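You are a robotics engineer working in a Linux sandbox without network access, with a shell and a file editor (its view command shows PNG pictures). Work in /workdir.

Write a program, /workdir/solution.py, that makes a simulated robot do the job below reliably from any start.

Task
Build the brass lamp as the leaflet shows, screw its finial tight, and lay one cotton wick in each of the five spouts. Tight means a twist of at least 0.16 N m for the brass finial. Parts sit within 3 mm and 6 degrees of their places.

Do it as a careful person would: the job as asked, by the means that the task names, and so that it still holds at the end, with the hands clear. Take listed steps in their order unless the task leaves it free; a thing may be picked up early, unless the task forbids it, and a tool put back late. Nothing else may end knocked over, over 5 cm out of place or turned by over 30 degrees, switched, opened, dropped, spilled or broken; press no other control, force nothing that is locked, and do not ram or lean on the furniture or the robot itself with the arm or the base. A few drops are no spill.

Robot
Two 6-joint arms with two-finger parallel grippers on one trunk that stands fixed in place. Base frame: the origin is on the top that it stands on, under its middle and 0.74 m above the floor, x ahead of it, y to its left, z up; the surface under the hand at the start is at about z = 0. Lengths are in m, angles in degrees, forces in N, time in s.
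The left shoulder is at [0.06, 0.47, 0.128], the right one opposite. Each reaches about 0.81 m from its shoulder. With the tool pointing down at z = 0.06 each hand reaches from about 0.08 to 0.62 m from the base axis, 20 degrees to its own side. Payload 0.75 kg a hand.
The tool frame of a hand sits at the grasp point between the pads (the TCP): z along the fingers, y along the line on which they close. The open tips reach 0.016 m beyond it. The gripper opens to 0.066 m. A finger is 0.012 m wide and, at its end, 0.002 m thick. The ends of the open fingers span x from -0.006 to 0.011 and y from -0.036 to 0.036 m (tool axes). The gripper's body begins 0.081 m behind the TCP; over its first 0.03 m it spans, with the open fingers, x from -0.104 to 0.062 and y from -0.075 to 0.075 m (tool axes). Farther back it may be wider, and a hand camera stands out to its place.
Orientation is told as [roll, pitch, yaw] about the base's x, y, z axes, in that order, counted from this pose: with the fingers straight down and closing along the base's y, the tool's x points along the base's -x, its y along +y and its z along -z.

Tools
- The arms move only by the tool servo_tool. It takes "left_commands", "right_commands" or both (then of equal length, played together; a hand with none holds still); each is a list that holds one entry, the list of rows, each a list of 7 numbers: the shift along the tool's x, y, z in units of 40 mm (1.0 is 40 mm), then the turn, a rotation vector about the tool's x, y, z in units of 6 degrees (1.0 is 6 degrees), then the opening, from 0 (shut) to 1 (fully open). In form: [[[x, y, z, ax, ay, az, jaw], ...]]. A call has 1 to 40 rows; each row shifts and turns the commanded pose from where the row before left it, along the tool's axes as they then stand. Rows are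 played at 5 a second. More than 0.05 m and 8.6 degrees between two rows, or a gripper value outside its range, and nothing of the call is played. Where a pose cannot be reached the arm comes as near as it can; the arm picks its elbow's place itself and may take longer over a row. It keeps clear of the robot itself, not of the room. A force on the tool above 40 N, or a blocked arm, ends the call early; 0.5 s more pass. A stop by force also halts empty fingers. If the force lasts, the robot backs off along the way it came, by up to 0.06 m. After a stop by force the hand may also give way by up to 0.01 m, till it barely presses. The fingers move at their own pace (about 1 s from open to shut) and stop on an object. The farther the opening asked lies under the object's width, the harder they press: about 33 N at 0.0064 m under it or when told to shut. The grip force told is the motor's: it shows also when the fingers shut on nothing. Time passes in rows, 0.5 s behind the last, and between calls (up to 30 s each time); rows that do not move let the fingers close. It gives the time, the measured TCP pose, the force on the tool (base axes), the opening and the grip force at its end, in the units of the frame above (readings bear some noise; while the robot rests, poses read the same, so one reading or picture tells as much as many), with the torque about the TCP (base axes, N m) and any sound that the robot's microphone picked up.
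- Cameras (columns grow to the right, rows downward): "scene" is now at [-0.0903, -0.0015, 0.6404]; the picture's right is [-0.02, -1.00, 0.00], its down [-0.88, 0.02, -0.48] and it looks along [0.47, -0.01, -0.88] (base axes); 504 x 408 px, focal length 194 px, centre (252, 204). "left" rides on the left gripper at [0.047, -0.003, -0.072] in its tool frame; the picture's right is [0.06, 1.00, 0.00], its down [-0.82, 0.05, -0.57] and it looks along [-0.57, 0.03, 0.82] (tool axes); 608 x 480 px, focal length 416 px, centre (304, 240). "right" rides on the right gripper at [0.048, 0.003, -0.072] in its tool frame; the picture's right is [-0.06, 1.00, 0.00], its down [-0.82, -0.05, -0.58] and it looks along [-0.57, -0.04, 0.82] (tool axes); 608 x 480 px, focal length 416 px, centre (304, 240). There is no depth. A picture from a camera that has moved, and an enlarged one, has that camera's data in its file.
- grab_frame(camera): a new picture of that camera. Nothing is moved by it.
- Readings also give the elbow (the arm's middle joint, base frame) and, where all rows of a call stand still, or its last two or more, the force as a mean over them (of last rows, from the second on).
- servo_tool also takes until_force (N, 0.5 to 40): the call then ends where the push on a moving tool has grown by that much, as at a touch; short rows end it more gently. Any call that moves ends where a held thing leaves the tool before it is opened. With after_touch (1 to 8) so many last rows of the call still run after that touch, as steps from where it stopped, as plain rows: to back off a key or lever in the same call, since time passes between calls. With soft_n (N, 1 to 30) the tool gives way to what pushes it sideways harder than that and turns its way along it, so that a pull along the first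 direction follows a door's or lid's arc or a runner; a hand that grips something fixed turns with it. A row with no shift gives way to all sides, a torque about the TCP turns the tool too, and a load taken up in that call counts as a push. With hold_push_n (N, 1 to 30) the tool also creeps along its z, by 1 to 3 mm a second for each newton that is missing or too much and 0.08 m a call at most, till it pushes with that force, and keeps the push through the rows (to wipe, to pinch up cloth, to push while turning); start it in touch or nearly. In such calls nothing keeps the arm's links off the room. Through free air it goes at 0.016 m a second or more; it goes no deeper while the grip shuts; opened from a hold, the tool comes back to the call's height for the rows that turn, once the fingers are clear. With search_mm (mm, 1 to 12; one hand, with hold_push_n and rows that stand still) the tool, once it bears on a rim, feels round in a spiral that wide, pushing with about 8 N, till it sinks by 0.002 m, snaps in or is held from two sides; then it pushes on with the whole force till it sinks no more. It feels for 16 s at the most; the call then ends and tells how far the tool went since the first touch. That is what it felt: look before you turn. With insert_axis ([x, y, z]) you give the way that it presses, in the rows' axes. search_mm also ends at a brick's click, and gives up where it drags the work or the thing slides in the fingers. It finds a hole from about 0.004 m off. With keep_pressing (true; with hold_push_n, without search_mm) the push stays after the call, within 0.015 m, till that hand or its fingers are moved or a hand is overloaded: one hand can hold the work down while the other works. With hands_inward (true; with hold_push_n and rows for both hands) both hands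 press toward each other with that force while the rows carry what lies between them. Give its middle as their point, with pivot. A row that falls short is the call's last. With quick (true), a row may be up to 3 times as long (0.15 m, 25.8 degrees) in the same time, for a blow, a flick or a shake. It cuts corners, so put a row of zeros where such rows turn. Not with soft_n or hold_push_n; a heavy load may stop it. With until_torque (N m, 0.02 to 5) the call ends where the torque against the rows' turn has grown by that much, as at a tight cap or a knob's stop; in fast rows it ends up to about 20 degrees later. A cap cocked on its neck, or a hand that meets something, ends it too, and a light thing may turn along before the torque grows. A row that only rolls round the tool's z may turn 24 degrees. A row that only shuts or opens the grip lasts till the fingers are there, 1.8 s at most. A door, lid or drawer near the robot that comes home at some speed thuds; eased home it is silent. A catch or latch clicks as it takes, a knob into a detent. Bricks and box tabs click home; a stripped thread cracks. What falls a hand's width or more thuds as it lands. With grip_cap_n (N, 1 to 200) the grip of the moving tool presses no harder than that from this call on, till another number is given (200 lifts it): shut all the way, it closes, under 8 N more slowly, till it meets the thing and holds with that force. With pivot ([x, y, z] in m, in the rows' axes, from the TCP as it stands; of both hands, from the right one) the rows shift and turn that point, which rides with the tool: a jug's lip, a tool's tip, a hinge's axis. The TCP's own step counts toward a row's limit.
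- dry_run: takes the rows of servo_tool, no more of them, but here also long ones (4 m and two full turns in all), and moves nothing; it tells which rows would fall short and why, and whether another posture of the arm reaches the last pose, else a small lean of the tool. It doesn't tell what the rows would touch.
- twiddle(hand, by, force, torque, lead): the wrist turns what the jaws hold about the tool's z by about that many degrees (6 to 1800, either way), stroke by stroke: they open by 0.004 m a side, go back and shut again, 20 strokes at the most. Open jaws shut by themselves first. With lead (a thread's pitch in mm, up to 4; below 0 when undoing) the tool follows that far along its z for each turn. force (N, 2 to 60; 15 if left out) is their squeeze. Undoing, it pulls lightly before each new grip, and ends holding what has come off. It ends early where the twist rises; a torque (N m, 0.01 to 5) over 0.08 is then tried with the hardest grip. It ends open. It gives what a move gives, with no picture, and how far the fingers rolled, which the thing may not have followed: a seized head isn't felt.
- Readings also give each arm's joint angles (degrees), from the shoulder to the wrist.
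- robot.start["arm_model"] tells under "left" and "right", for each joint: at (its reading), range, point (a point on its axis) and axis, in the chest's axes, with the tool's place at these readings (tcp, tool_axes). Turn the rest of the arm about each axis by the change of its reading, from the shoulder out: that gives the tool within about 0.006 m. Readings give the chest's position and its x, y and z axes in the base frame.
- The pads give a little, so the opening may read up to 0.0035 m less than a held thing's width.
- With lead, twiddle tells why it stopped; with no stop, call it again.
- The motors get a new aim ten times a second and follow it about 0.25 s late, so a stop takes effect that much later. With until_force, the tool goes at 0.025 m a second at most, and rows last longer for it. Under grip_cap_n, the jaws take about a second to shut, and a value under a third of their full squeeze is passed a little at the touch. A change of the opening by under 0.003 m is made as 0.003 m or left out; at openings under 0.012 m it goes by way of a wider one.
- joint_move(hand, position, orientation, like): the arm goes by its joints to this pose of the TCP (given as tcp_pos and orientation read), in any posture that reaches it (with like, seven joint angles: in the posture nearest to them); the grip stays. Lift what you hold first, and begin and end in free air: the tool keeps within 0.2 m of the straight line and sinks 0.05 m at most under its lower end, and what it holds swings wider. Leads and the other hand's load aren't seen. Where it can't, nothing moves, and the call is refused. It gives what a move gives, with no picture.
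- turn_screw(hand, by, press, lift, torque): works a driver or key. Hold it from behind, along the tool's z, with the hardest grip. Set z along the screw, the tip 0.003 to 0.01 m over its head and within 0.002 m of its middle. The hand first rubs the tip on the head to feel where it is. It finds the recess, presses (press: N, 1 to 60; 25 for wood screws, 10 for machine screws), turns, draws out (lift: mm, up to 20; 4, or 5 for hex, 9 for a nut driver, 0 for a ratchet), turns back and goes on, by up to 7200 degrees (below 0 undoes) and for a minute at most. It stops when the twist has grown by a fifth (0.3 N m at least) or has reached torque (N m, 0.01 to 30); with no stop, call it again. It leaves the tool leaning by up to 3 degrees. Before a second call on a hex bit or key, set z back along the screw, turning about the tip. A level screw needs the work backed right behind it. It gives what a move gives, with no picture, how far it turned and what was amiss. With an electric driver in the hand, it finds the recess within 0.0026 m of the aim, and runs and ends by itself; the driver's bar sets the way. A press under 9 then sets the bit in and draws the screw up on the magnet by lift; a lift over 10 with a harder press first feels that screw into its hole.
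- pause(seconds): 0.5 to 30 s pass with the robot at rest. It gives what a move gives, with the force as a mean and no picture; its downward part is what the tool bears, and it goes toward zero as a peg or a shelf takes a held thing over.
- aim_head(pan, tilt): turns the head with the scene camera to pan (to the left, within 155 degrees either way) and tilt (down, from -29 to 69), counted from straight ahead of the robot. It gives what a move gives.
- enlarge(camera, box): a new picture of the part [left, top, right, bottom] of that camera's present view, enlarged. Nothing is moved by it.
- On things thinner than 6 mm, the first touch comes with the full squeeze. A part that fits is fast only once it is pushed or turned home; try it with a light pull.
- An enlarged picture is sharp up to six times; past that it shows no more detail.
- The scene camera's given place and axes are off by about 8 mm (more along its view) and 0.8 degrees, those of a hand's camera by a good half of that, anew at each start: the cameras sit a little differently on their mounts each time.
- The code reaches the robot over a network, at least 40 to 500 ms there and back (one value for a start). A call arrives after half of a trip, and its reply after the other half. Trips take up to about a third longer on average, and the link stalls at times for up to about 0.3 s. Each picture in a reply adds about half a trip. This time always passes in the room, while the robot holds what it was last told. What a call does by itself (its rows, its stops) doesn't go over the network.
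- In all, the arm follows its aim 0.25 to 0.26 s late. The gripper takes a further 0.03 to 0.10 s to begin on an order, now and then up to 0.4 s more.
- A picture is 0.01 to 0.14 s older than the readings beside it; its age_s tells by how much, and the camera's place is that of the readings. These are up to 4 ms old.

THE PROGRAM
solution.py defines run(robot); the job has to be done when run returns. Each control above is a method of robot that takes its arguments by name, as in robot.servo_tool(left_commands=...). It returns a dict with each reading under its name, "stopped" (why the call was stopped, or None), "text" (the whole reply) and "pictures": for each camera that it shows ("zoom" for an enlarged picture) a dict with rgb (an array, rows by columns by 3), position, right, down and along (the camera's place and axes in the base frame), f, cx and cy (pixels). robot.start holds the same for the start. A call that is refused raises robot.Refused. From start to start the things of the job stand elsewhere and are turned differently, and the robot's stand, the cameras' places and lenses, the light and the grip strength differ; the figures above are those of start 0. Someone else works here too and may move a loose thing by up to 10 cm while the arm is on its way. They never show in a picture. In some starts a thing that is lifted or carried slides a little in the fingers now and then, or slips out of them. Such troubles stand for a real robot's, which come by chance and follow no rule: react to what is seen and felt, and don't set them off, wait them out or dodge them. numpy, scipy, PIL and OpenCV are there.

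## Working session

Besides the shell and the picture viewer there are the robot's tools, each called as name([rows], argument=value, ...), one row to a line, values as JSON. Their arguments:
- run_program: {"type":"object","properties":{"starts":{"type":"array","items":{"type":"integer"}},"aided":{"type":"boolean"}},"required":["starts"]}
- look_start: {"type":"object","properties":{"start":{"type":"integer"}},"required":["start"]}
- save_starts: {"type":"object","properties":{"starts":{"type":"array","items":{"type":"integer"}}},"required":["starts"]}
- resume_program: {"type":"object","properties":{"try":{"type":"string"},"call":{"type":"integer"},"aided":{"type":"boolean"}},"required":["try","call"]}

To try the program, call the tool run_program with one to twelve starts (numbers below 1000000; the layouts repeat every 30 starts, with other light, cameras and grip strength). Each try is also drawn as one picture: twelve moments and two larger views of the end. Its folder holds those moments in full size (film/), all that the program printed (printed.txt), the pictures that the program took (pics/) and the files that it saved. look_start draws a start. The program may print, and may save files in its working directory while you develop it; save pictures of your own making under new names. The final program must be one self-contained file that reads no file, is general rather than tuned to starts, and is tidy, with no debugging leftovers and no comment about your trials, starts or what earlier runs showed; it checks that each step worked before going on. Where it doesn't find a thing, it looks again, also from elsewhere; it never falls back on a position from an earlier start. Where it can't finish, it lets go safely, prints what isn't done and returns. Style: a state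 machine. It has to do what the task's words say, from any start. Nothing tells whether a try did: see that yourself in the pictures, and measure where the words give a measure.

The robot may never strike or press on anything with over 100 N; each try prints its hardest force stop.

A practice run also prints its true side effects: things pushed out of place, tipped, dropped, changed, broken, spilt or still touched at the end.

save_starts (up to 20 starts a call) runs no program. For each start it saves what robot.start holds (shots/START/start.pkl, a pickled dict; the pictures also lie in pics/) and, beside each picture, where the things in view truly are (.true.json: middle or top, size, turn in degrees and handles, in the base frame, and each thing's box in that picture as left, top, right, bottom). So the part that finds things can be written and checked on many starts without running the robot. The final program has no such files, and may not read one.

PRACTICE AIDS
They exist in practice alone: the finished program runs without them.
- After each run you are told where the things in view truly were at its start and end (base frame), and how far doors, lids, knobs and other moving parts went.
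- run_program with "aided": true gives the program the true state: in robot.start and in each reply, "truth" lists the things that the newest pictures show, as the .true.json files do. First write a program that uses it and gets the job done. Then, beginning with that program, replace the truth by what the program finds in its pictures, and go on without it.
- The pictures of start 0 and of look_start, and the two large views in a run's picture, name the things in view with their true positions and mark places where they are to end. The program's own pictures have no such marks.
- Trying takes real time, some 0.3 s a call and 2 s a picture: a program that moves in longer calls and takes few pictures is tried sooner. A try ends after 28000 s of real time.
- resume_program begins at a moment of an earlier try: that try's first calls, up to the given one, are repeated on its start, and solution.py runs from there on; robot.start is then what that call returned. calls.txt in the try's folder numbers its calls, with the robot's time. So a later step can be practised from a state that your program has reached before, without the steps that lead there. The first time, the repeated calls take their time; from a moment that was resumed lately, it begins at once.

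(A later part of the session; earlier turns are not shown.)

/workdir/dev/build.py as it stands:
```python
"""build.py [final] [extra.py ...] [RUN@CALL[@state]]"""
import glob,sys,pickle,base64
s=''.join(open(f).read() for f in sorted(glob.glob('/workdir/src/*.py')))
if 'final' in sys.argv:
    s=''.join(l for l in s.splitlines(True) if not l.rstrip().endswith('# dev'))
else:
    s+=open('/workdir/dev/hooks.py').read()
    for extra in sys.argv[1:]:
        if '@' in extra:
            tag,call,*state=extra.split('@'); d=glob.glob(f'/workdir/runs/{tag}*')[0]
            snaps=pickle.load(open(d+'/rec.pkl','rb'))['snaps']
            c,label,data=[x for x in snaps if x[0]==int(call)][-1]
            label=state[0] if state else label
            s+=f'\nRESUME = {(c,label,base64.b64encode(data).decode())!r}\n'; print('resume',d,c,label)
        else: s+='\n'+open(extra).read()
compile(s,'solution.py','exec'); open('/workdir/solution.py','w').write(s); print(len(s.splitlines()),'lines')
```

```bash
cd /workdir; cat src/i_job.py
```

```text
# ---------------------------------------------------------------------------- the job

class Estimate:
    """The uncertainty of a level offset or lean that is seen from one side at a time."""

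    def __init__(self, doubt, noise):
        self.covariance, self.noise = np.diag([doubt, doubt, 0]) ** 2, noise

    def correction(self, aside, surprise):
        """What to add, when the value along aside was seen to be greater than thought by surprise."""
        gain = self.covariance @ aside / (aside @ self.covariance @ aside + self.noise ** 2)
        self.covariance = self.covariance - np.outer(gain, aside) @ self.covariance
        return gain * surprise

    def age(self):
        self.covariance = self.covariance + np.diag([1, 1, 0]) * (2 * self.noise) ** 2

    def worst(self):
        """The direction in which it is least known, and the doubt that way."""
        values, vectors = np.linalg.eigh(self.covariance)
        return vectors[:, 2] * np.sign(vectors[:, 2] @ heading(1.0)), math.sqrt(values[2])


class Job(Rig):
    """The state machine. Each state does one step, checks it and returns the next state."""
    PATIENCE, INSPECTIONS, TIME_LIMIT = 7, 5, 2700
    HOVER = 5 * MM
    # Depths under the rod's tip at which a piece is checked on its way down.
    DEPTHS = np.array([6.5, 17.5, 29, 41, 55, 75, 100, 125, 150, 175, 200]) * MM
    # The finial seats after about six turns: it runs freely till the first angle and is home by the second.
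    FREE_TURN, FULL_TURN, SHORT_STROKE = 1980 * DEG, 2700 * DEG, 45 * DEG

    def __init__(self, robot):
        super().__init__(robot)
        self.plan = self.placing = self.offset = self.lean = self.missing = None
        self.setbacks = self.detours = self.inspections = 0
        self.stroke, self.turned, self.twists = None, 0.0, []
        self.screwed = self.tight = self.dish_found = self.inspected = False

    def run(self, state):
        while state:
            snap(self, state.__name__)  # dev
            try:
                state = state()
            except (Setback, self.robot.Refused, ValueError) as setback:
                print("Setback:", setback)
                if isinstance(setback, ValueError): print(traceback.format_exc())  # dev
                self.setbacks += 1
                state = self.recover if self.setbacks < self.PATIENCE + 4 else None
        self.report()

    @property
    def hopeless(self):
        time = max(arm.reply["time"] for arm in self.arms.values())
        return self.setbacks >= self.PATIENCE or time > self.TIME_LIMIT

    def note_progress(self):
        self.setbacks = self.detours = 0
        for arm in self.arms.values():
            arm.shunned.clear()

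    def forget_heights(self):
        """What an arm has learnt about the rod's height holds only for the posture it had."""
        for arm in self.arms.values():
            arm.bias = flat(arm.bias)

    def finish(self):
        if self.world:
            self.clear_hands()
        return None

    def report(self):
        world = self.world
        undone = [f"the {shape.name} isn't on the lamp" for shape in SEATS if not (world and world.placed(shape))]
        if not self.tight:
            undone.append("the finial wasn't felt to be tight")
        empty = len(world.empty_seats()) if world and world.placed(DISH) else 5
        if empty or not self.inspected:
            undone.append(f"{empty} of the spouts have no wick in place" if empty else "the wicks aren't checked")
        print("Not done: " + "; ".join(undone) + "." if undone else "The lamp is built.")

    # -------- getting to know the room

    def orient(self):
        """Finds the board and takes the hands out of the head camera's view."""
        self.world = World(self.find_board())
        for arm in self.arms.values():
            inward = unit(flat(arm.linkage.shoulder - arm.pose.p))
            arm.jump(arm.joints(arm.pose.shifted(0.025 * UP + 0.04 * inward)))
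            self.park(arm)
        self.world = World(self.find_board())
        return self.survey

    def survey(self):
        """Finds the foot and all loose parts from the head."""
        world = self.world
        self.clear_hands()
        pictures = [self.look("scene", world.board.at([-0.03, y, BOARD_TOP]), 0.17) for y in (0, 0.18, -0.18)]
        self.find_foot(pictures[0])
        world.loose = [part for part in world.loose if part.in_dish]
        for shapes in ([DISH], [shape for shape in SEATS if shape is not DISH]):
            world.loose += recognise(pictures, [shape for shape in shapes if not world.placed(shape)], world,
                                     world.parts)
        for picture in pictures:
            self.note_wicks(picture)
        wicks = [part.middle for part in world.loose if part.shape is WICK]
        if world.rails is None and wicks:
            world.rails = flat(world.on_board(np.median(wicks, 0)))
        for part in [world.foot] + world.loose:  # dev
            log("  ", part.shape.name, part.middle / MM, angle_between(part.pose.axis, UP) / DEG, part.score)  # dev
        return self.calibrate_arms

    def find_foot(self, picture):
        world = self.world
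        if world.foot:
            screen = np.vstack([moved_balls(part.pose, part.shape.balls()) for part in world.built]
                               or np.zeros((1, 4)))
            prior = spread(np.array([10, 10, 0.3]) * MM, 0.2 * DEG)
            fit = fit_part(FOOT.outline, picture, world.foot.pose, prior, 12 * MM, screen)
            log("foot again", fit.support, fit.count, (fit.pose.p - world.foot.pose.p) / MM)  # dev
            if fit.support > 0.5:
                return world.move_lamp(fit.pose.p)
        found = recognise([picture], [FOOT], world)
        if not found:
            raise Setback("the lamp's foot isn't in sight")
        world.move_lamp(found[0].pose.p)

    def note_wicks(self, picture):
        for wick in find_wicks(picture, self.world):
            if all(norm(wick.middle - part.middle) > 0.008 for part in self.world.loose):
                self.world.loose.append(wick)

    def calibrate_arms(self):
        for arm in self.arms.values():
            if not arm.calibrated:
                self.calibrate(arm)
                self.park(arm)
        self.world.stand = np.mean([arm.calibration.shift for arm in self.arms.values()], 0)
        self.room = 0.02
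        return self.choose

    def search(self):
        """Looks for the missing part with the hands' cameras, all over the work area."""
        world, shape = self.world, self.missing
        for arm in self.arms.values():
            for x, y in ((0.05, 0.18), (-0.1, 0.2), (-0.16, 0.05), (0.1, 0.03), (0, 0.34)):
                goal = plan_view(world, arm, world.board.at([x, y * arm.side, 0]), (-25, -10), (0.26, 0.32))
                if goal is None:
                    continue
                arm.jaw = FULL_OPENING
                self.travel(arm, goal)
                picture = self.look(arm.name)
                if shape is WICK:
                    self.note_wicks(picture)
                else:
                    world.loose += recognise([picture], [shape], world, world.parts)
                if any(part.shape is shape for part in world.loose):
                    return self.choose
            self.park(arm)
        if world.doubtful:
            print(f"The {shape.name} is nowhere else, so it is taken to be on the rod.")
            world.confirm()
            return self.choose
        self.setbacks += 2
        raise Setback(f"the {shape.name} is nowhere to be seen")

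    # -------- choosing the next step

    def choose(self):
        """Finds the leaflet's next step and plans it."""
        world = self.world
        if self.hopeless:
            return self.finish
        shape = next((shape for shape in SEATS if not world.placed(shape)), WICK)
        parts = sorted((part for part in world.loose if part.shape is shape), key=lambda part: -part.middle[1])
        if shape is WICK:
            if not self.screwed:
                return self.reach_finial
            if not self.dish_found:
                return self.find_dish
            if not world.empty_seats() or not (parts or self.inspected):
                return self.inspect
        if not parts:
            self.missing = shape
            return self.search
        world.doubtful = None
        if shape is not WICK:
            self.forget_heights()
        ways = {WICK: self.wick_ways, FINIAL: self.finial_ways}.get(shape, self.piece_ways)
        for self.plan, self.placing in itertools.chain(ways(*parts), self.clearing_ways(parts[0])):
            if self.plan:
                log("plan", shape.name, self.placing.__name__, self.plan.arm.name, self.plan.cost, "tilt", angle_between(self.plan.grip.axis, -UP) / DEG, "goal", (self.plan.goal.p - world.rod(SEATS.get(shape, 0))) / MM, np.degrees(self.plan.arm.joints(self.plan.start @ self.plan.grip)).round(), np.degrees(self.plan.arm.joints(self.plan.goal @ self.plan.grip)).round())  # dev
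                return self.pick
        raise Setback(f"neither hand can take the {shape.name}")

    def piece_ways(self, part):
        """Straight to the rod, or else first to a place from which that can be done."""
        arms = self.arms.values()
        yield plan_threading(self.world, arms, part), self.thread
        yield plan_standing(self.world, arms, part), self.set_down
        yield plan_laying(self.world, arms, part), self.set_down

    def clearing_ways(self, part):
        """Moves a loose brass part that lies so close that it may be in the fingers' way."""
        world, arms = self.world, self.arms.values()
        surface = part.pose.apply(part.shape.rings().reshape(-1, 3))
        gaps = {other: other.shape.distance(other.pose.inverse().apply(surface)).min()
                for other in world.loose if other is not part and other.shape is not WICK}
        for other in sorted(gaps, key=gaps.get):
            if gaps[other] < 0.04:
                yield plan_standing(world, arms, other), self.set_down
                yield plan_laying(world, arms, other), self.set_down

    def finial_ways(self, part):
        arms = self.arms.values()
        strokes = plan_strokes(self.world, arms, [part])
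        for self.stroke in strokes[:4]:
            yield plan_screwing(self.world, self.stroke, part), self.start_finial
        for stroke in strokes[:1]:
            yield plan_standing(self.world, arms, part, stroke.arm), self.set_down
            yield plan_laying(self.world, arms, part, stroke.arm), self.set_down

    def wick_ways(self, *wicks):
        """A wick that lies amiss goes to the nearest spout; else the spouts are filled from the left."""
        world, arms = self.world, self.arms.values()
        for wick in wicks:
            if wick.in_dish:
                seat = min(world.empty_seats(), key=lambda seat: norm(seat.at(WICK.middle) - wick.middle))
                yield plan_wick(world, arms, wick, seat), self.lay_wick
        wicks = [wick for wick in wicks if not wick.in_dish]
        seat = max(world.empty_seats(),
                   key=lambda seat: norm(seat.at(WICK.middle) - self.arms["right"].linkage.shoulder))
        for wick in wicks:
            yield plan_wick(world, arms, wick, seat), self.lay_wick
        taker = min(arms, key=lambda arm: norm(seat.at(WICK.middle) - arm.linkage.shoulder))
        for wick in wicks:
            yield plan_laying(world, arms, wick, taker), self.set_down

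    # -------- taking and putting

    def pick(self):
        """Has a last look at the part from close by, grips it and lifts it."""
        plan, world = self.plan, self.world
        arm, part, shape = plan.arm, plan.part, plan.part.shape
        part.pose = plan.start
        arm.jaw = min(plan.opening, FULL_OPENING)
        self.travel(arm, arm.joints(backed_off(part.pose @ plan.grip)))
        part.pose = self.look_closely(arm, part)
        grasp, change = part.pose @ plan.grip, part.pose.minus(plan.start)
        if not part.in_dish and (norm(change[:3]) > 12 * MM or norm(change[3:]) > 10 * DEG):
            print(f"The {shape.name} lies otherwise than planned for.")
            self.setbacks += 1
            return self.choose
        arm.glide(backed_off(grasp, 0.012), still=1)
        if arm.settle(grasp, np.array([1.6, 1.6, 1.2 if shape is WICK else 1.6]) * MM) > 3.5 * MM:
            arm.shunned.append(arm.q)
            raise Setback(f"the fingers don't get round the {shape.name}")
        arm.set_jaw(0.0, grip_cap_n=shape.squeeze)
        log("closed", arm.width / MM, plan.width / MM, arm.reply[arm.name + "_grip_force"])  # dev
        world.loose.remove(part)
        off_centre = arm.pose.inverse().at(grasp.at(FINGERTIP)) * Y
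        arm.held = Part(shape, (arm.pose.inverse() @ part.pose).shifted(-off_centre))
        self.check_grip(arm)
        arm.glide(arm.pose.shifted(0.04 * UP))
        self.check_load(arm)
        return self.placing

    def look_closely(self, arm, part):
        """The pose of a loose part as this hand's camera finds it."""
        shape = part.shape
        if part.in_dish:
            self.sight_dish(arm, self.look(arm.name), part.middle)
            return part.pose.shifted(arm.bias)
        picture = self.look(arm.name, part.middle, max(shape.radius, shape.height / 2) + 0.015)
        if shape is WICK:
            for wick in find_wicks(picture, self.world):
                log("close look", (wick.middle - part.middle) / MM, angle_between(wick.pose.axis, part.pose.axis) / DEG)  # dev
                axis = wick.pose.axis * np.sign(wick.pose.axis @ part.pose.axis)
                if norm(wick.middle - part.middle) < 0.01 and angle_between(axis, part.pose.axis) < 15 * DEG:
                    return Pose(wick.middle - axis * WICK.height / 2, swing(part.pose.axis, axis) @ part.pose.R)
        else:
            seen = fit_resting(shape, picture, part.pose, self.world, 5 * MM)
            log("close look", seen.score, seen.pose.minus(part.pose)[:3] / MM, seen.pose.minus(part.pose)[3:] / DEG)  # dev
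            if seen.score > 0.5:
                return seen.pose
            others = [other for other in self.world.parts if other is not part]
            for seen in recognise([picture], [shape], self.world, others):
                if norm(seen.middle - part.middle) < 0.015:
                    return seen.pose
        arm.shunned.append(arm.joints(part.pose @ self.plan.grip))
        raise Setback(f"the {shape.name} isn't seen where it was")

    def check_grip(self, arm):
        if not 0.8 * self.plan.width - 2.5 * MM < arm.width < self.plan.width + 5 * MM:
            raise Setback(f"the {arm.held.shape.name} isn't in the fingers as it should be")

    def check_load(self, arm):
        """Checks the grip, and sees how a brass part sits in the fingers now."""
        self.check_grip(arm)
        shape, pose = arm.held.shape, arm.load_pose
        if shape is WICK:
            return
< truncated lines 303-525 >
...he rod, till it is that angle from the given tool pose."""
        start = self.swung(arm, tool)
        count = math.ceil(abs(end - start) / (step or self.stroke.step) + 1)
        pace = np.minimum(np.minimum(np.arange(count) + 0.5, count - np.arange(count) - 0.5), 1)
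        angles = start + (end - start) * np.cumsum(pace) / pace.sum()
        arm.follow(arm.joints(self.about_rod(arm, tool, angles)), quick=True, **options)

    def tell(self, arm, text):  # dev
        log("  ", text, ((arm.load_pose.p if arm.held else arm.pose.at(FINGERTIP)) - self.world.rod(ROD_TOP) - arm.bias) / MM, arm.reply[arm.name + "_contact_force"], arm.reply[arm.name + "_moment"], "w %.1f" % (arm.width / MM), true_of(arm.reply, "finial"), true_of(arm.reply, "foot"))  # dev
  # dev
    def take_thread(self, arm):
        """Presses the finial on the rod, turns it on and tells whether it then resists a light pull."""
        arm.glide(self.over_rod(arm, THREAD_START - 2 * MM), 0.003, still=1, touching=True)
        self.tell(arm, "pressed")  # dev
        for _ in range(3):
            if not self.wiggle(arm):
                break
        pressed = self.over_rod(arm, arm.load_height - 2.5 * MM)
        self.swing_round(arm, pressed, -self.stroke.half, touching=True)
        self.tell(arm, "turned on")  # dev
        seated = arm.pose
        arm.glide(seated.shifted(5 * MM * UP), 0.002, still=1, touching=True)
        self.tell(arm, "pulled")  # dev
        self.check_grip(arm)
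        if arm.pose.p[2] < seated.p[2] + 2 * MM:
            arm.bias = arm.bias + (arm.load_height - THREAD_START + PITCH / 2) * UP
            arm.glide(seated, 0.003, touching=True)
            return True
        self.lift_to(arm, ROD_TOP + 0.012)
        self.swing_round(arm, pressed.shifted((arm.pose.p - pressed.p) * UP), 0, still=1)
        self.check_load(arm)
        return False

    def start_finial(self):
        """Sets the finial on the rod's tip and turns it till the thread holds it."""
        world, arm, half = self.world, self.plan.arm, self.stroke.half
        sweep = self.about_rod(arm, self.plan.goal @ self.plan.grip, np.linspace(-half, half, 9))
        self.present(arm)
        for _ in range(4):
            self.line_up(arm, [sweep[k] for k in range(9)])
            if self.take_thread(arm):
                break
        else:
            raise Setback("the finial doesn't take the thread")
        world.built.append(Part(FINIAL, Pose.upright(world.rod(THREAD_START))))
        arm.held, self.turned = None, half
        arm.set_jaw(2 * FINIAL.radius + FINIAL.play, 2)
        self.note_progress()
        return self.screw

    def reach_finial(self):
        """Brings an open hand round the finial that sits on the rod."""
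        world, finial = self.world, self.world.placed(FINIAL)
        for self.stroke in plan_strokes(world, self.arms.values(), [finial]):
            arm = self.stroke.arm
            self.park(self.other(arm))
            arm.jaw, self.twists = FULL_OPENING, []
            self.travel(arm, arm.joints(self.stroke.tool(finial.pose.p + arm.bias)), 0.02)
            self.sight_finial(arm)
            arm.set_jaw(2 * FINIAL.radius + FINIAL.play)
            return self.screw
        raise Setback("neither hand can turn the finial")

    def sight_finial(self, arm):
        """Follows the lamp, which may creep while the finial is turned, by this hand's view of it."""
        world, finial = self.world, self.world.placed(FINIAL)
        picture = self.look(arm.name, finial.middle + arm.bias, 0.04)
        pose = finial.pose.shifted(arm.bias)
        fit = fit_part(FINIAL.stacked_outline, picture, pose, spread(np.array([2, 2, 0.7]) * MM, 0.3 * DEG),
                       4 * MM, self.hand_screen(arm))
        log("  finial seen", fit.support, fit.count, (fit.pose.p - pose.p) / MM, "z %.1f" % (finial.pose.p[2] / MM), world.rod(0) / MM)  # dev
        keep(picture=picture, shape=FINIAL.name, pose=pose, fit=fit.pose, screen=self.hand_screen(arm), kind="finial")  # dev
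        if fit.support > 0.35:
            world.move_lamp(world.foot.pose.p + 0.6 * (fit.pose.p - pose.p))

    def twist_has_risen(self):
        """Whether the last short strokes met clearly more twist than the free ones before them."""
        excess = np.array(self.twists[:1:-1]) - np.median(self.twists[:3])
        return np.sum(excess * np.cumprod(excess > 0.05)) > 0.25

    def screw(self):
        """One stroke: the open fingers swing back, shut on the finial and turn it on.

        Near the seat the strokes are short and alike, so that a rise in their twist stands out.
        """
        world, stroke = self.world, self.stroke
        arm, finial = stroke.arm, world.placed(FINIAL)
        near = self.turned > self.FREE_TURN - self.SHORT_STROKE
        half = min(stroke.half, (self.SHORT_STROKE if near else self.FREE_TURN - self.turned) / 2)
        self.sight_finial(arm)
        tool = stroke.tool(finial.pose.p + arm.bias)
        self.swing_round(arm, tool, half, still=1)
        arm.set_jaw(0.0)
        self.tell(arm, "closed")  # dev
        if abs(arm.width - 2 * FINIAL.radius) > 4 * MM:
            raise Setback("the finial isn't between the fingers")
        try:
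            self.swing_round(arm, tool, -half, 10 * DEG if near else None, touching=True)
        finally:
            self.turned += half - self.swung(arm, tool)
        self.tell(arm, "turned %.0f" % (self.turned / DEG))  # dev
        if near:
            self.twists.append(arm.reply[arm.name + "_moment"][2])
            self.tight = self.twist_has_risen()
        height = THREAD_START - PITCH * self.turned / (2 * math.pi)
        finial.pose = Pose.upright(world.rod(max(height, SEATS[FINIAL])))
        self.screwed = self.tight or self.turned > self.FULL_TURN
        arm.set_jaw(FULL_OPENING if self.screwed else 2 * FINIAL.radius + FINIAL.play, 2)
        if not self.screwed:
            return self.screw
        log("twists", self.twists, self.tight)  # dev
        self.draw_back(arm, 0.06)
        self.note_progress()
        return self.choose

    # -------- the wicks

    def find_dish(self):
        """Finds from the head where the lamp stands now and how the dish is turned on it."""
        world, dish = self.world, self.world.placed(DISH)
        self.clear_hands()
        self.forget_heights()
        self.find_foot(self.look("scene", world.foot.middle, 0.12))
        picture = self.look("scene", dish.middle + 0.015 * UP, 0.085)
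        prior = spread(np.array([3, 3, 2]) * MM, np.array([0.7, 0.7, 5]) * DEG)
        fits = [fit_part(DISH.outline, picture, dish.pose @ Pose.upright(np.zeros(3), yaw * DEG), prior, 4 * MM,
                         self.finial_screen()) for yaw in range(-36, 36, 6)]
        fit = max(fits, key=lambda fit: fit.support)
        log("dish from the head", np.array([f.support for f in fits]), fit.pose.minus(dish.pose)[:3] / MM, fit.pose.minus(dish.pose)[3:] / DEG)  # dev
        keep(picture=picture, shape=DISH.name, pose=dish.pose, fit=fit.pose, kind="headdish")  # dev
        if fit.support < 0.35:
            raise Setback("the dish isn't seen well enough")
        dish.pose = Pose(dish.pose.p, swing(fit.pose.axis, UP) @ fit.pose.R)
        self.dish_found = True
        return self.choose

    def finial_screen(self):
        return moved_balls(self.world.placed(FINIAL).pose, FINIAL.balls())

    def fit_dish(self, arm, picture, shift, yaw):
        """The dish in a hand's picture, thought to be that near its expected place and turn."""
        pose = self.world.placed(DISH).pose.shifted(arm.bias)
        prior = spread(shift * np.array([1, 1, 0.6]), np.array([0.4 * DEG, 0.4 * DEG, yaw]))
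        screen = np.vstack([self.hand_screen(arm), self.finial_screen()])
        fit = fit_part(DISH.bowl_outline, picture, pose, prior, 2 * shift, screen)
        log("dish", fit.support, fit.count, fit.pose.minus(pose)[:3] / MM, fit.pose.minus(pose)[3:] / DEG, arm.bias / MM)  # dev
        keep(picture=picture, shape=DISH.name, pose=pose, fit=fit.pose, screen=screen, kind="dish", wick=arm.held and arm.load_pose)  # dev
        return fit

    def sight_dish(self, arm, picture, point):
        """Corrects where this arm finds a point of the dish by its camera's view of the rim."""
        fit = self.fit_dish(arm, picture, 1.5 * MM, 1 * DEG)
        shift = (fit.pose @ self.world.placed(DISH).pose.inverse()).at(point) - point - arm.bias
        if fit.support > 0.4 and fit.count > 12 and norm(shift) < 6 * MM:
            arm.bias = arm.bias + shift

    def lay_wick(self):
        """Lines the held wick up with its spout and lets it go just above it."""
        plan, world, arm = self.plan, self.world, self.plan.arm
        self.carry(arm, (plan.goal @ plan.grip).shifted(0.04 * UP + arm.bias))
        picture = self.look(arm.name)
        self.sight_dish(arm, picture, plan.goal.at(WICK.middle))
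        fit = fit_held_wick(picture, arm.load_pose, self.finial_screen())
        log("held wick", fit.support, fit.count, (fit.pose.p - arm.load_pose.p) @ fit.pose.R / MM)  # dev
        if fit.count >= 14 and fit.support > 0.45 + norm(fit.pose.p - arm.load_pose.p) / 0.015:
            arm.held.pose = arm.pose.inverse() @ fit.pose
        tool = plan.goal.shifted(arm.bias) @ arm.held.pose.inverse()
        if (arm.settle(tool.shifted(8 * MM * UP), 2 * MM, tries=5) > 5 * MM
                or arm.settle(tool, np.array([0.9, 0.9, 1.2]) * MM) > 4 * MM):
            raise Setback("the wick doesn't get into its spout")
        self.check_grip(arm)
        self.look(arm.name)  # dev
        world.built.append(Part(WICK, plan.goal))
        self.inspected = False
        self.let_go(arm)
        self.note_progress()
        return self.choose

    def view_wicks(self):
        """The wicks in the dish as a hand sees them from above, trying the other hand if some are missing."""
        world, dish = self.world, self.world.placed(DISH)
        views = [(arm, plan_view(world, arm, dish.middle, (-40, -35, -30), (0.25, 0.27), 0.0))
                 for arm in self.arms.values()]
        best = None
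        for arm, goal in sorted((view for view in views if view[1] is not None),
                                key=lambda view: posture_cost(*view)):
            self.park(self.other(arm))
            arm.jaw = FULL_OPENING
            self.travel(arm, goal)
            picture = self.look(arm.name, dish.middle + arm.bias, 0.085)
            fit = self.fit_dish(arm, picture, 4 * MM, 3 * DEG)
            if fit.support > 0.4:
                wicks = [Part(WICK, dish.pose @ pose) for pose in wicks_in_dish(picture, fit.pose)]
                best = max(wicks, best or [], key=len)
                if len(best) >= 5:
                    break
        if best is None:
            raise Setback("the dish isn't seen from above")
        return best

    def inspect(self):
        """Checks that each wick lies in its spout; those that don't count as loose again."""
        world = self.world
        self.inspections += 1
        wicks, seats = self.view_wicks(), world.placed(DISH).pose @ WICK_SEATS
        world.built = [part for part in world.built if part.shape is not WICK]
        world.loose = [part for part in world.loose if not part.in_dish]
        for wick in wicks:
            seat = seats[np.argmin(norm(seats.at(WICK.middle) - wick.middle))]
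            log("  wick off", (wick.middle - seat.at(WICK.middle)) @ seat.R / MM, angle_between(wick.pose.axis, seat.axis) / DEG)  # dev
            fits = (norm(wick.middle - seat.at(WICK.middle)) < 2.25 * MM
                    and angle_between(wick.pose.axis, seat.axis) < 4.5 * DEG)
            (world.built if fits else world.loose).append(wick)
        self.inspected = True
        if not world.empty_seats() or self.inspections >= self.INSPECTIONS:
            return self.finish
        return self.choose if len(wicks) >= 5 else self.survey

    # -------- setbacks

    def recover(self):
        """Gets the hands empty and clear, and starts again from a new look."""
        world = self.world
        self.dish_found = self.inspected = False
        for arm in self.arms.values():
            arm.read(self.robot.pause(seconds=0.5))
            if arm.held and arm.width < 1.5 * MM:
                self.note_loss(arm)
            arm.regain_track()
            if arm.held:
                return self.put_back if self.setbacks < self.PATIENCE + 2 else self.lower_load
            if arm.jaw == 0:
                arm.set_jaw(min(arm.width + 0.014, FULL_OPENING), 2)
            if world and world.gaps(arm_balls(arm, arm.q, arm.width)).min() < 0.015:
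                self.draw_back(arm, 0.04)
        if self.hopeless:
            return self.finish
        if not world:
            return self.orient
        world.loose = [part for part in world.loose if not part.in_dish]
        return self.check_rod if world.doubtful else self.survey

    def on_rod_line(self, arm):
        return norm(flat(arm.load_pose.p - self.world.rod(0))) < 0.015

    def note_loss(self, arm):
        """The held part has slipped out; over the rod it may have slid down it."""
        shape = arm.held.shape
        if self.on_rod_line(arm) and shape is not WICK:
            axes = swing(arm.load_pose.axis, UP) @ arm.load_pose.R
            height = THREAD_START if shape is FINIAL else SEATS[shape]
            self.world.doubtful = Part(shape, Pose(self.world.rod(height), axes))
        arm.held = None

    def put_back(self):
        """Takes the held part off the rod and back to where it came from."""
        plan, world, arm = self.plan, self.world, self.plan.arm
        if self.on_rod_line(arm) and arm.load_height < ROD_TOP + 0.015:
            arm.glide(arm.pose.shifted((ROD_TOP + 0.02 - arm.load_height) * UP), 0.006, touching=True)
        arm.shunned.append(arm.joints(plan.goal @ plan.grip))
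        tool = plan.part.pose @ plan.grip
        if norm(arm.pose.p - tool.p) > 0.05:
            self.travel(arm, arm.joints(tool.shifted(0.04 * UP)), 0.03)
        sunk = -world.ground_distance((tool @ arm.held.pose).apply(arm.held.shape.rings().reshape(-1, 3))).min()
        arm.glide(tool.shifted(max(sunk, 0) * UP), 0.005, touching=True)
        self.let_go(arm)
        return self.recover

    def lower_load(self):
        """As a last resort, lowers the held part till something is about to touch, and lets it go."""
        arm = self.plan.arm
        path = arm.joints(arm.pose.shifted(-np.outer(np.arange(0.003, 0.4, 0.003), UP)))
        path = path[np.cumprod(arm.linkage.allows(path)) > 0]
        if len(path):
            gaps = self.world.gaps(arm_balls(arm, path, arm.width, arm.held)).min((0, 2))
            path = path[np.cumprod(gaps > -arm.held.shape.radius / 4) > 0]
        if len(path):
            arm.follow(arm.timed(path, 0.008), touching=True)
        self.let_go(arm)
        return self.recover


def run(robot):
    job = Job(robot)
    job.run(job.orient)
```

```bash
cd /workdir; sed -n 296,530p src/i_job.py
```

```text
    def check_load(self, arm):
        """Checks the grip, and sees how a brass part sits in the fingers now."""
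        self.check_grip(arm)
        shape, pose = arm.held.shape, arm.load_pose
        if shape is WICK:
            return
        picture = self.look(arm.name, pose.at(shape.middle), max(shape.radius, shape.height / 2) + 0.015)
        fits = [fit_part(shape.outline, picture, pose, spread(search * MM, 2 * search * DEG), 1.5 * search * MM,
                         self.hand_screen(arm)) for search in (2, 6)]
        swung = angle_between(fits[1].pose.axis, pose.axis)
        fit = fits[int(fits[1].support > fits[0].support + 0.08 + 0.3 * swung)]
        twist = fit.pose.minus(pose)  # dev
        log("in hand", "%.2f %.2f" % (fits[0].support, fits[1].support), fit.count, twist[:3] @ arm.pose.R / MM, twist[3:] @ arm.pose.R / DEG, arm.width / MM)  # dev
        keep(picture=picture, shape=shape.name, pose=arm.load_pose, fit=fit.pose, screen=self.hand_screen(arm), kind="load")  # dev
        if fit.support > 0.35 + 0.3 * angle_between(fit.pose.axis, pose.axis):
            arm.held.pose = arm.pose.inverse() @ fit.pose

    def carry(self, arm, tool):
        self.travel(arm, arm.joints(tool), 0.03)
        self.check_load(arm)

    def let_go(self, arm):
        shape = arm.held.shape
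        arm.set_jaw(min(max(self.plan.width, arm.width) + shape.play, FULL_OPENING), 2)
        arm.held = None
        self.draw_back(arm, shape.withdrawal)

    def draw_back(self, arm, distance):
        """Draws the fingers back by that distance, or as far as the arm can."""
        path = arm.joints(backed_off(arm.pose, distance * np.linspace(0.1, 1, 10)[:, None]))
        path = path[np.cumprod(arm.linkage.allows(path)) > 0]
        if len(path):
            arm.follow(arm.timed(path, 0.015))

    def set_down(self):
        """Puts the held part on the board."""
        plan, world, arm = self.plan, self.world, self.plan.arm
        shape = arm.held.shape
        self.carry(arm, (plan.goal @ plan.grip).shifted(0.04 * UP))
        now = arm.load_pose
        goal = Pose(plan.goal.p, swing(now.axis, plan.goal.axis) @ now.R)
        tool = goal @ arm.held.pose.inverse()
        arm.glide(tool.shifted(0.006 * UP), still=1)
        arm.glide(tool.shifted(-1.5 * MM * UP), 0.003, still=1, touching=True)
        self.let_go(arm)
        world.loose.append(Part(shape, goal))
        self.detours += 1
        if self.detours > 3:
            raise Setback(f"the {shape.name} is still awkward to take")
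        return self.choose

    # -------- lining up with the rod

    def over_rod(self, arm, height, aside=0.0):
        """The tool's pose that has the held part upright on the rod's line, its foot at that height."""
        now = arm.load_pose
        if angle_between(now.axis, UP) > 30 * DEG:
            raise Setback(f"the {arm.held.shape.name} has swung in the fingers")
        place = Pose(self.world.rod(height) + arm.bias + aside, swing(now.axis, UP) @ now.R)
        return place @ arm.held.pose.inverse()

    def hover(self, arm, height, tolerance=0.7 * MM):
        tolerances = np.array([tolerance, tolerance, 3 * MM])
        if arm.settle(self.over_rod(arm, height), tolerances, arm.held.pose.p, tries=5) > 7 * MM:
            raise Setback(f"the {arm.held.shape.name} doesn't get over the rod")

    def take_watch(self, arm, later, wanted):
        """Moves the other hand to where it sees the held part and the rod's tip."""
        watcher, held = self.other(arm), arm.held
        slopes = (8, 16) if self.world.placed(DISH) else (-7, 0) if held.shape is DISH else (-7, 0, 8)
        goal = plan_watching(self.world, watcher, slopes, arm.load_pose.apply(held.shape.rings(12).reshape(-1, 3)),
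                             arm_balls(arm, arm.q, arm.width, held), later, self.hand_screen(arm), wanted)
        watcher.jaw = FULL_OPENING
        self.travel(watcher, goal)

    def sight_load(self, arm, watcher):
        """Corrects the rod's place and the held part's lean by one camera's view of both."""
        world, shape = self.world, arm.held.shape
        lowest = max(ROD_TOP - 0.035, SEATS[shape] + (13 if shape is SLEEVE else 1) * MM)
        highest = arm.load_height + min(shape.height, 0.045)
        picture = self.look(watcher.name, world.rod((lowest + highest) / 2),
                            max((highest - lowest) / 2, shape.radius * 0.9) + 0.008)
        pose, rod, screen = arm.load_pose, world.rod(0) + watcher.bias, self.hand_screen(*{arm, watcher})
        rises = np.array([0] if watcher is arm else [0, 6, -6, 11, -11]) * MM
        fit = fit_carried(shape, picture, pose.shifted(watcher.bias - arm.bias), rises, screen)
        eye = fit.pose.inverse().at(picture.pose.p)
        covered = shape.radius * max(eye[2] - ROD_TOP + fit.pose.p[2], 0) / norm(eye[:2])
        aside, offset, strength = rod_offset(
            picture, rod, (lowest, min(ROD_TOP - 2 * MM, fit.pose.p[2] - covered - MM)), 5 * MM, screen)
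        miss = (fit.pose.p - rod) @ aside - offset
        log("  sight", watcher.name, "sup %.2f n %d" % (fit.support, fit.count), "rod %.2f %.3f" % (offset / MM, strength), "miss %.2f (model %.2f) lean %.1f (%.1f)" % (miss / MM, (pose.p - world.rod(0) - arm.bias) @ aside / MM, fit.pose.axis @ aside / DEG, pose.axis @ aside / DEG), "dz %.1f" % ((fit.pose.p[2] - arm.load_height) / MM), aside[:2])  # dev
        keep(picture=picture, shape=shape.name, pose=pose, fit=fit.pose, rod=rod, screen=screen, kind="sight")  # dev
        if fit.support < 0.3 or fit.count < 20 or strength < 0.05:
            if watcher is not arm:
                watcher.shunned.append(watcher.q)
            return
        arm.bias = arm.bias - self.offset.correction(aside, miss - (pose.p - world.rod(0) - arm.bias) @ aside)
        if watcher is not arm:
            watcher.bias = watcher.bias + offset * aside
            arm.bias = arm.bias - 0.7 * ramp(fit.support, 0.35, 0.55) * (fit.pose.p[2] - arm.load_height) * UP
            axis = pose.axis + self.lean.correction(aside, (fit.pose.axis - pose.axis) @ aside)
            arm.held.pose = arm.pose.inverse() @ Pose(pose.p, swing(pose.axis, axis) @ pose.R)

    def present(self, arm):
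        goal = self.plan.goal @ self.plan.grip
        self.carry(arm, goal.shifted((ROD_TOP + 0.02 - self.plan.goal.p[2]) * UP + arm.bias))

    def line_up(self, arm, tools):
        """Holds the part just over the rod, lined up from two sides, with the way to these tool poses free."""
        watcher, opening = self.other(arm), min(arm.width + arm.held.shape.play, FULL_OPENING)
        later = np.vstack([arm_balls(arm, arm.joints(tool), opening, arm.held) for tool in tools])
        self.offset, self.lean = Estimate(3 * MM, 0.25 * MM), Estimate(2 * DEG, 0.4 * DEG)
        self.hover(arm, ROD_TOP + 0.011, tolerance=2 * MM)
        if arm.held.shape is not DISH and norm(flat(arm.calibration.camera(arm.q).p - arm.load_pose.p)) > 0.022:
            self.sight_load(arm, arm)
        for _ in range(4):
            direction, doubt = self.offset.worst()
            if doubt < 0.75 * MM:
                break
            self.take_watch(arm, later, direction * (np.trace(self.offset.covariance) < 1.9 * doubt ** 2))
            self.sight_load(arm, watcher)
        if self.offset.worst()[1] > 2.5 * MM:
            raise Setback(f"the {arm.held.shape.name} and the rod aren't seen well enough")
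        log("aligned", arm.bias / MM, self.offset.worst(), "lean", arm.load_pose.axis[:2] / DEG)  # dev
        if in_the_way(watcher, watcher.q, later):
            self.park(watcher)
        self.hover(arm, ROD_TOP + self.HOVER)

    def wiggle(self, arm):
        """Presses the caught part down lightly and tugs it to one side after another; tells if it gave."""
        caught = arm.load_height
        sides = self.random.uniform(0, 2 * math.pi) + 0.8 * math.pi * np.repeat(np.arange(5), 2)
        tugs = np.vstack([2.5 * MM * heading(sides), np.zeros(3)])
        arm.follow(arm.joints(self.over_rod(arm, caught - 4.5 * MM, tugs)), still=1, touching=True)
        log("  wiggled", (arm.load_pose.p - self.world.rod(ROD_TOP) - arm.bias) / MM, "from %.1f" % ((caught - ROD_TOP) / MM))  # dev
        if caught > ROD_TOP - 4 * MM:
            self.check_load(arm)
        return arm.load_height < caught - 2 * MM

    def lift_to(self, arm, height):
        arm.glide(arm.pose.shifted(max(height - arm.load_height, MM) * UP), 0.005, touching=True)
        self.check_grip(arm)

    # -------- the pieces on the rod

    def feel_down(self, arm, lowest):
        """Lowers the piece step by step, and tells whether it has got far enough to be let go."""
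        catches = 0
        while arm.load_height > lowest + 4 * MM:
            depth = self.DEPTHS[self.DEPTHS > ROD_TOP - arm.load_height + 3 * MM][0]
            height = max(lowest, ROD_TOP - depth)
            arm.glide(self.over_rod(arm, height), 0.003 if depth < 0.05 else 0.006, still=1, touching=True)
            self.check_grip(arm)
            log("  down to %.1f" % ((height - ROD_TOP) / MM), (arm.load_pose.p - self.world.rod(height) - arm.bias) / MM, arm.reply[arm.name + "_contact_force"])  # dev
            if arm.load_height < max(height + 3 * MM, lowest + 4 * MM) or self.wiggle(arm):
                continue
            catches, at_tip = catches + 1, arm.load_height > ROD_TOP - 4 * MM
            if catches == 3:
                return arm.load_height < ROD_TOP - THREAD_LENGTH - 4 * MM
            if at_tip:
                self.offset.age()
                self.sight_load(arm, self.other(arm))
            height = arm.load_height + self.HOVER
            self.lift_to(arm, height)
            if at_tip:
                self.hover(arm, height)
        return True

    def thread(self):
        """Lowers the held piece over the rod to its seat."""
        plan, world, arm = self.plan, self.world, self.plan.arm
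        shape, low = arm.held.shape, plan.goal @ plan.grip
        way = [low.shifted(rise * UP) for rise in np.arange(0, ROD_TOP - plan.goal.p[2], 0.025)]
        self.present(arm)
        for _ in range(3):
            self.line_up(arm, way + [backed_off(low)])
            if self.feel_down(arm, plan.goal.p[2] - min(arm.bias[2], 0)):
                break
            self.lift_to(arm, ROD_TOP + 0.012)
            self.check_load(arm)
        else:
            raise Setback(f"the {shape.name} doesn't go down the rod")
        axes = swing(arm.load_pose.axis, UP) @ arm.load_pose.R
        world.doubtful = Part(shape, Pose(world.rod(SEATS[shape]), axes))
        self.let_go(arm)
        self.forget_heights()
        return self.choose if self.confirm_seated(arm) else self.check_rod

    def confirm_seated(self, arm):
        """Counts the doubtful part as built in if this hand's camera sees it on its seat."""
        world, part = self.world, self.world.doubtful
        pose = part.pose.shifted(arm.bias)
        picture = self.look(arm.name, part.middle, max(part.shape.radius, part.shape.height / 2) + 0.02)
        fit = fit_part(part.shape.stacked_outline, picture, pose, spread(np.array([1.5, 1.5, 3]) * MM, 1 * DEG),
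                       4 * MM, self.hand_screen(arm))
        log("seated", fit.support, fit.count, (fit.pose.p - pose.p) / MM)  # dev
        keep(picture=picture, shape=part.shape.name, pose=part.pose, fit=fit.pose, screen=self.hand_screen(arm), kind="seated")  # dev
        if fit.support < 0.36 or fit.count < 20 or norm(fit.pose.p - pose.p) > 6 * MM:
            return False
        world.confirm()
        self.note_progress()
        return True

    def check_rod(self):
        """Looks from the side at whether the doubtful part sits on the rod."""
        world = self.world
        for arm in sorted(self.arms.values(), key=lambda arm: arm is self.plan.arm):
            goal = plan_view(world, arm, world.doubtful.middle, (15, 25, 35), (0.18, 0.23))
            if goal is not None:
                self.park(self.other(arm))
                arm.jaw = FULL_OPENING
                self.travel(arm, goal)
                if self.confirm_seated(arm):
                    break
        return self.survey

    # -------- the finial

    def about_rod(self, arm, tool, angles):
        centre = Pose(self.world.rod(0) + arm.bias, np.eye(3))
        return centre @ Pose.upright(np.zeros(3), angles) @ centre.inverse() @ tool

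    @staticmethod
    def swung(arm, tool):
        """How far the hand is turned about the vertical from that tool pose."""
        return wrap(math.atan2(*arm.pose.R[1::-1, 1]) - math.atan2(*tool.R[1::-1, 1]))

    def swing_round(self, arm, tool, end, step=None, **options):
        """Swings the hand about the rod, till it is that angle from the given tool pose."""
        start = self.swung(arm, tool)
        count = math.ceil(abs(end - start) / (step or self.stroke.step) + 1)
        pace = np.minimum(np.minimum(np.arange(count) + 0.5, count - np.arange(count) - 0.5), 1)
        angles = start + (end - start) * np.cumsum(pace) / pace.sum()
        arm.follow(arm.joints(self.about_rod(arm, tool, angles)), quick=True, **options)
```

```bash
cd /workdir; cat dev/stop_at_dish.py; python dev/build.py dev/stop_at_dish.py 018_start73@229@choose; sed -n 222,235p runs/018_start73/calls.txt
```

```text
def _stop(self):
    log("STOP before wicks", self.tight)
    return self.finish
Job.find_dish = _stop
resume /workdir/runs/018_start73 229 choose
2810 lines
222 481.4 s servo_tool
223 483.4 s servo_tool
224 485.7 s servo_tool
225 488.0 s servo_tool
226 490.1 s servo_tool
227 491.6 s servo_tool
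228 493.6 s servo_tool
229 494.1 s enlarge
230 501.6 s servo_tool
231 502.0 s enlarge
232 503.6 s pause
233 505.0 s pause
234 510.0 s servo_tool
235 513.4 s servo_tool
```

resume_program(try="018_start73", call=229)

```text
start 73: the program ran to its end; ended at 840 s after 158 calls; force stops 0; side effects: none; picture: runs/020_start73/film.png
truly, at the start (base frame, m): brass lamp foot middle [0.327, 0.028, 0.12], turned 90.0 degrees; brass bell piece middle [0.388, 0.3, 0.028], turned 125.0 degrees; brass large collar middle [0.18, 0.163, 0.018], turned -108.0 degrees; brass vase piece middle [0.395, 0.144, 0.035], turned 34.0 degrees; brass small collar middle [0.214, 0.279, 0.018], turned 87.0 degrees; brass stem bead middle [0.302, 0.253, 0.022], turned 90.0 degrees; brass flared piece middle [0.302, 0.166, 0.025], turned 90.0 degrees; brass top sleeve middle [0.139, 0.075, 0.011], turned -94.0 degrees; brass oil dish middle [0.355, -0.156, 0.025], turned -80.0 degrees; cotton wick middle [0.217, -0.112, 0.023], turned 0.0 degrees; cotton wick middle [0.217, -0.217, 0.023], turned 0.0 degrees; brass finial middle [0.2, 0.017, 0.024], turned 153.0 degrees; red work board middle [0.302, 0.028, 0.01], turned -90.0 degrees; brass lamp leaflet middle [0.554, 0.05, 0.133], turned -90.0 degrees; orange t-shirt middle [0.58, -0.401, 0.036], its own corners (two of the hem, then the upper outer ends) [[0.659, -0.396, 0.005], [0.587, -0.405, 0.005], [0.531, -0.303, 0.005], [0.635, -0.478, 0.005]], the middle of its top edge [0.496, -0.378, 0.009], 20% lying open; laundry tub middle [0.583, -0.392, 0.035], turned -90.0 degrees
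truly, at the end (base frame, m): brass lamp foot middle [0.326, 0.029, 0.12], turned 90.0 degrees; brass bell piece middle [0.327, 0.03, 0.06], turned 75.0 degrees; brass large collar middle [0.327, 0.029, 0.081], turned -111.0 degrees; brass vase piece middle [0.327, 0.029, 0.109], turned 24.0 degrees; brass small collar middle [0.327, 0.029, 0.137], turned 45.0 degrees; brass stem bead middle [0.327, 0.029, 0.153], turned 69.0 degrees; brass flared piece middle [0.326, 0.029, 0.175], turned 83.0 degrees; brass top sleeve middle [0.326, 0.029, 0.209], turned -85.0 degrees; brass oil dish middle [0.327, 0.024, 0.2], turned -80.0 degrees; cotton wick middle [0.217, -0.112, 0.023], turned 0.0 degrees; cotton wick middle [0.217, -0.217, 0.023], turned 0.0 degrees; brass finial middle [0.326, 0.029, 0.249], turned 141.0 degrees; orange t-shirt middle [0.58, -0.401, 0.036], its own corners (two of the hem, then the upper outer ends) [[0.659, -0.396, 0.005], [0.587, -0.405, 0.005], [0.531, -0.303, 0.005], [0.635, -0.478, 0.005]], the middle of its top edge [0.496, -0.378, 0.009], 20% lying open; laundry tub middle [0.583, -0.392, 0.035], turned -90.0 degrees; shallow tiffin tin middle [0.332, -0.672, 0.023], turned 90.0 degrees; shallow tiffin tin middle [0.187, -0.672, 0.023], turned 90.0 degrees
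 -2.81] [-2.1, 4.4, 0.8] [0.04, 0.05, -0.06] w 22.6 [] []
[348   766]    turned 1809 [-0.38 -1.6  -2.97] [-8.8, 8.9, -6.0] [-0.24, -0.28, 0.12] w 22.6 [] []
[349   768] STATE screw
[350   768]   finial seen 0.79 97 [ 0.94  1.42 -0.24] z 219.0 [345.16  39.05   0.  ]
[352   774]    closed [ 1.85 -0.55 -4.17] [-1.2, 3.2, 0.8] [0.19, 0.13, 0.0] w 22.6 [] []
[353   778]    turned 1954 [-1.42 -2.92 -4.47] [-8.0, 5.8, -3.1] [-0.24, -0.27, 0.08] w 22.6 [] []
[354   780] STATE screw
[355   780]   finial seen 0.75 99 [-0.14 -0.05 -0.08] z 218.6 [345.73  39.9    0.  ]
[357   785]    closed [ 0.37 -1.3  -4.54] [-2.0, 3.4, 0.2] [-0.02, 0.12, -0.01] w 23.5 [] []
[358   787]    turned 1999 [-0.07 -1.7  -4.58] [-6.6, 8.2, -4.6] [-0.14, -0.24, 0.07] w 23.4 [] []
[359   789] STATE screw
[360   789]   finial seen 0.81 99 [-0.91  0.77 -0.5 ] z 218.4 [345.65  39.87   0.  ]
[362   793]    closed [ 0.91 -1.8  -4.67] [0.2, 0.9, 3.5] [0.09, 0.18, -0.02] w 22.6 [] []
[363   795]    turned 2043 [ 0.33 -1.81 -4.53] [-4.6, 6.1, -5.2] [-0.12, 0.08, 0.09] w 22.6 [] []
[364   797] STATE screw
[365   797]   finial seen 0.83 99 [-0.51  0.49 -0.69] z 218.3 [345.1   40.34   0.  ]
[367   801]    closed [-0.6  -0.85 -4.06] [-5.4, 9.3, 0.4] [-0.19, 0.01, -0.04] w 23.2 [] []
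[368   804]    turned 2088 [ 0.43 -0.92 -3.96] [-7.0, 8.4, -3.0] [-0.13, -0.18, 0.07] w 22.6 [] []
[369   805] STATE screw
[370   805]   finial seen 0.82 99 [-0.23  0.12 -0.67] z 218.2 [344.8   40.63   0.  ]
[372   809]    closed [ 0.   -1.38 -4.69] [-4.4, 8.3, -0.2] [-0.09, 0.04, -0.06] w 23.4 [] []
[373   812]    turned 2133 [ 0.83 -1.58 -4.68] [-5.3, 6.6, -0.5] [0.03, 0.06, 0.06] w 22.6 [] []
[374   814] STATE screw
[375   814]   finial seen 0.85 99 [ 0.01  0.27 -0.35] z 218.1 [344.66  40.7    0.  ]
[377   818]    closed [ 0.13 -1.54 -4.77] [-4.8, 9.1, 0.8] [-0.22, -0.08, -0.04] w 23.4 [] []
[378   820]    turned 2177 [ 0.71 -1.97 -4.68] [-7.8, 9.6, -5.4] [-0.06, 0.0, 0.23] w 22.6 [] []
[379   822] STATE screw
[380   822]   finial seen 0.80 101 [-0.1   0.05 -0.28] z 218.0 [344.66  40.86   0.  ]
[382   826]    closed [ 0.68 -2.22 -4.76] [-5.0, 9.4, -0.2] [-0.21, -0.02, -0.02] w 23.2 [] []
[383   829]    turned 2221 [ 0.82 -1.66 -4.71] [-6.6, 9.0, -1.8] [-0.16, -0.12, 0.32] w 23.0 [] []
[384   831] twists [0.07, 0.09, 0.07, 0.06, 0.23, 0.32] True
[385   833] STATE choose
[385   833] STATE _stop
[385   833] STOP before wicks True
[385   833] STATE finish
Not done: 5 of the spouts have no wick in place.
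[387   840] STATE end
```

```bash
cd /workdir; cp -r src src_021; python dev/build.py
```

```text
2803 lines
```

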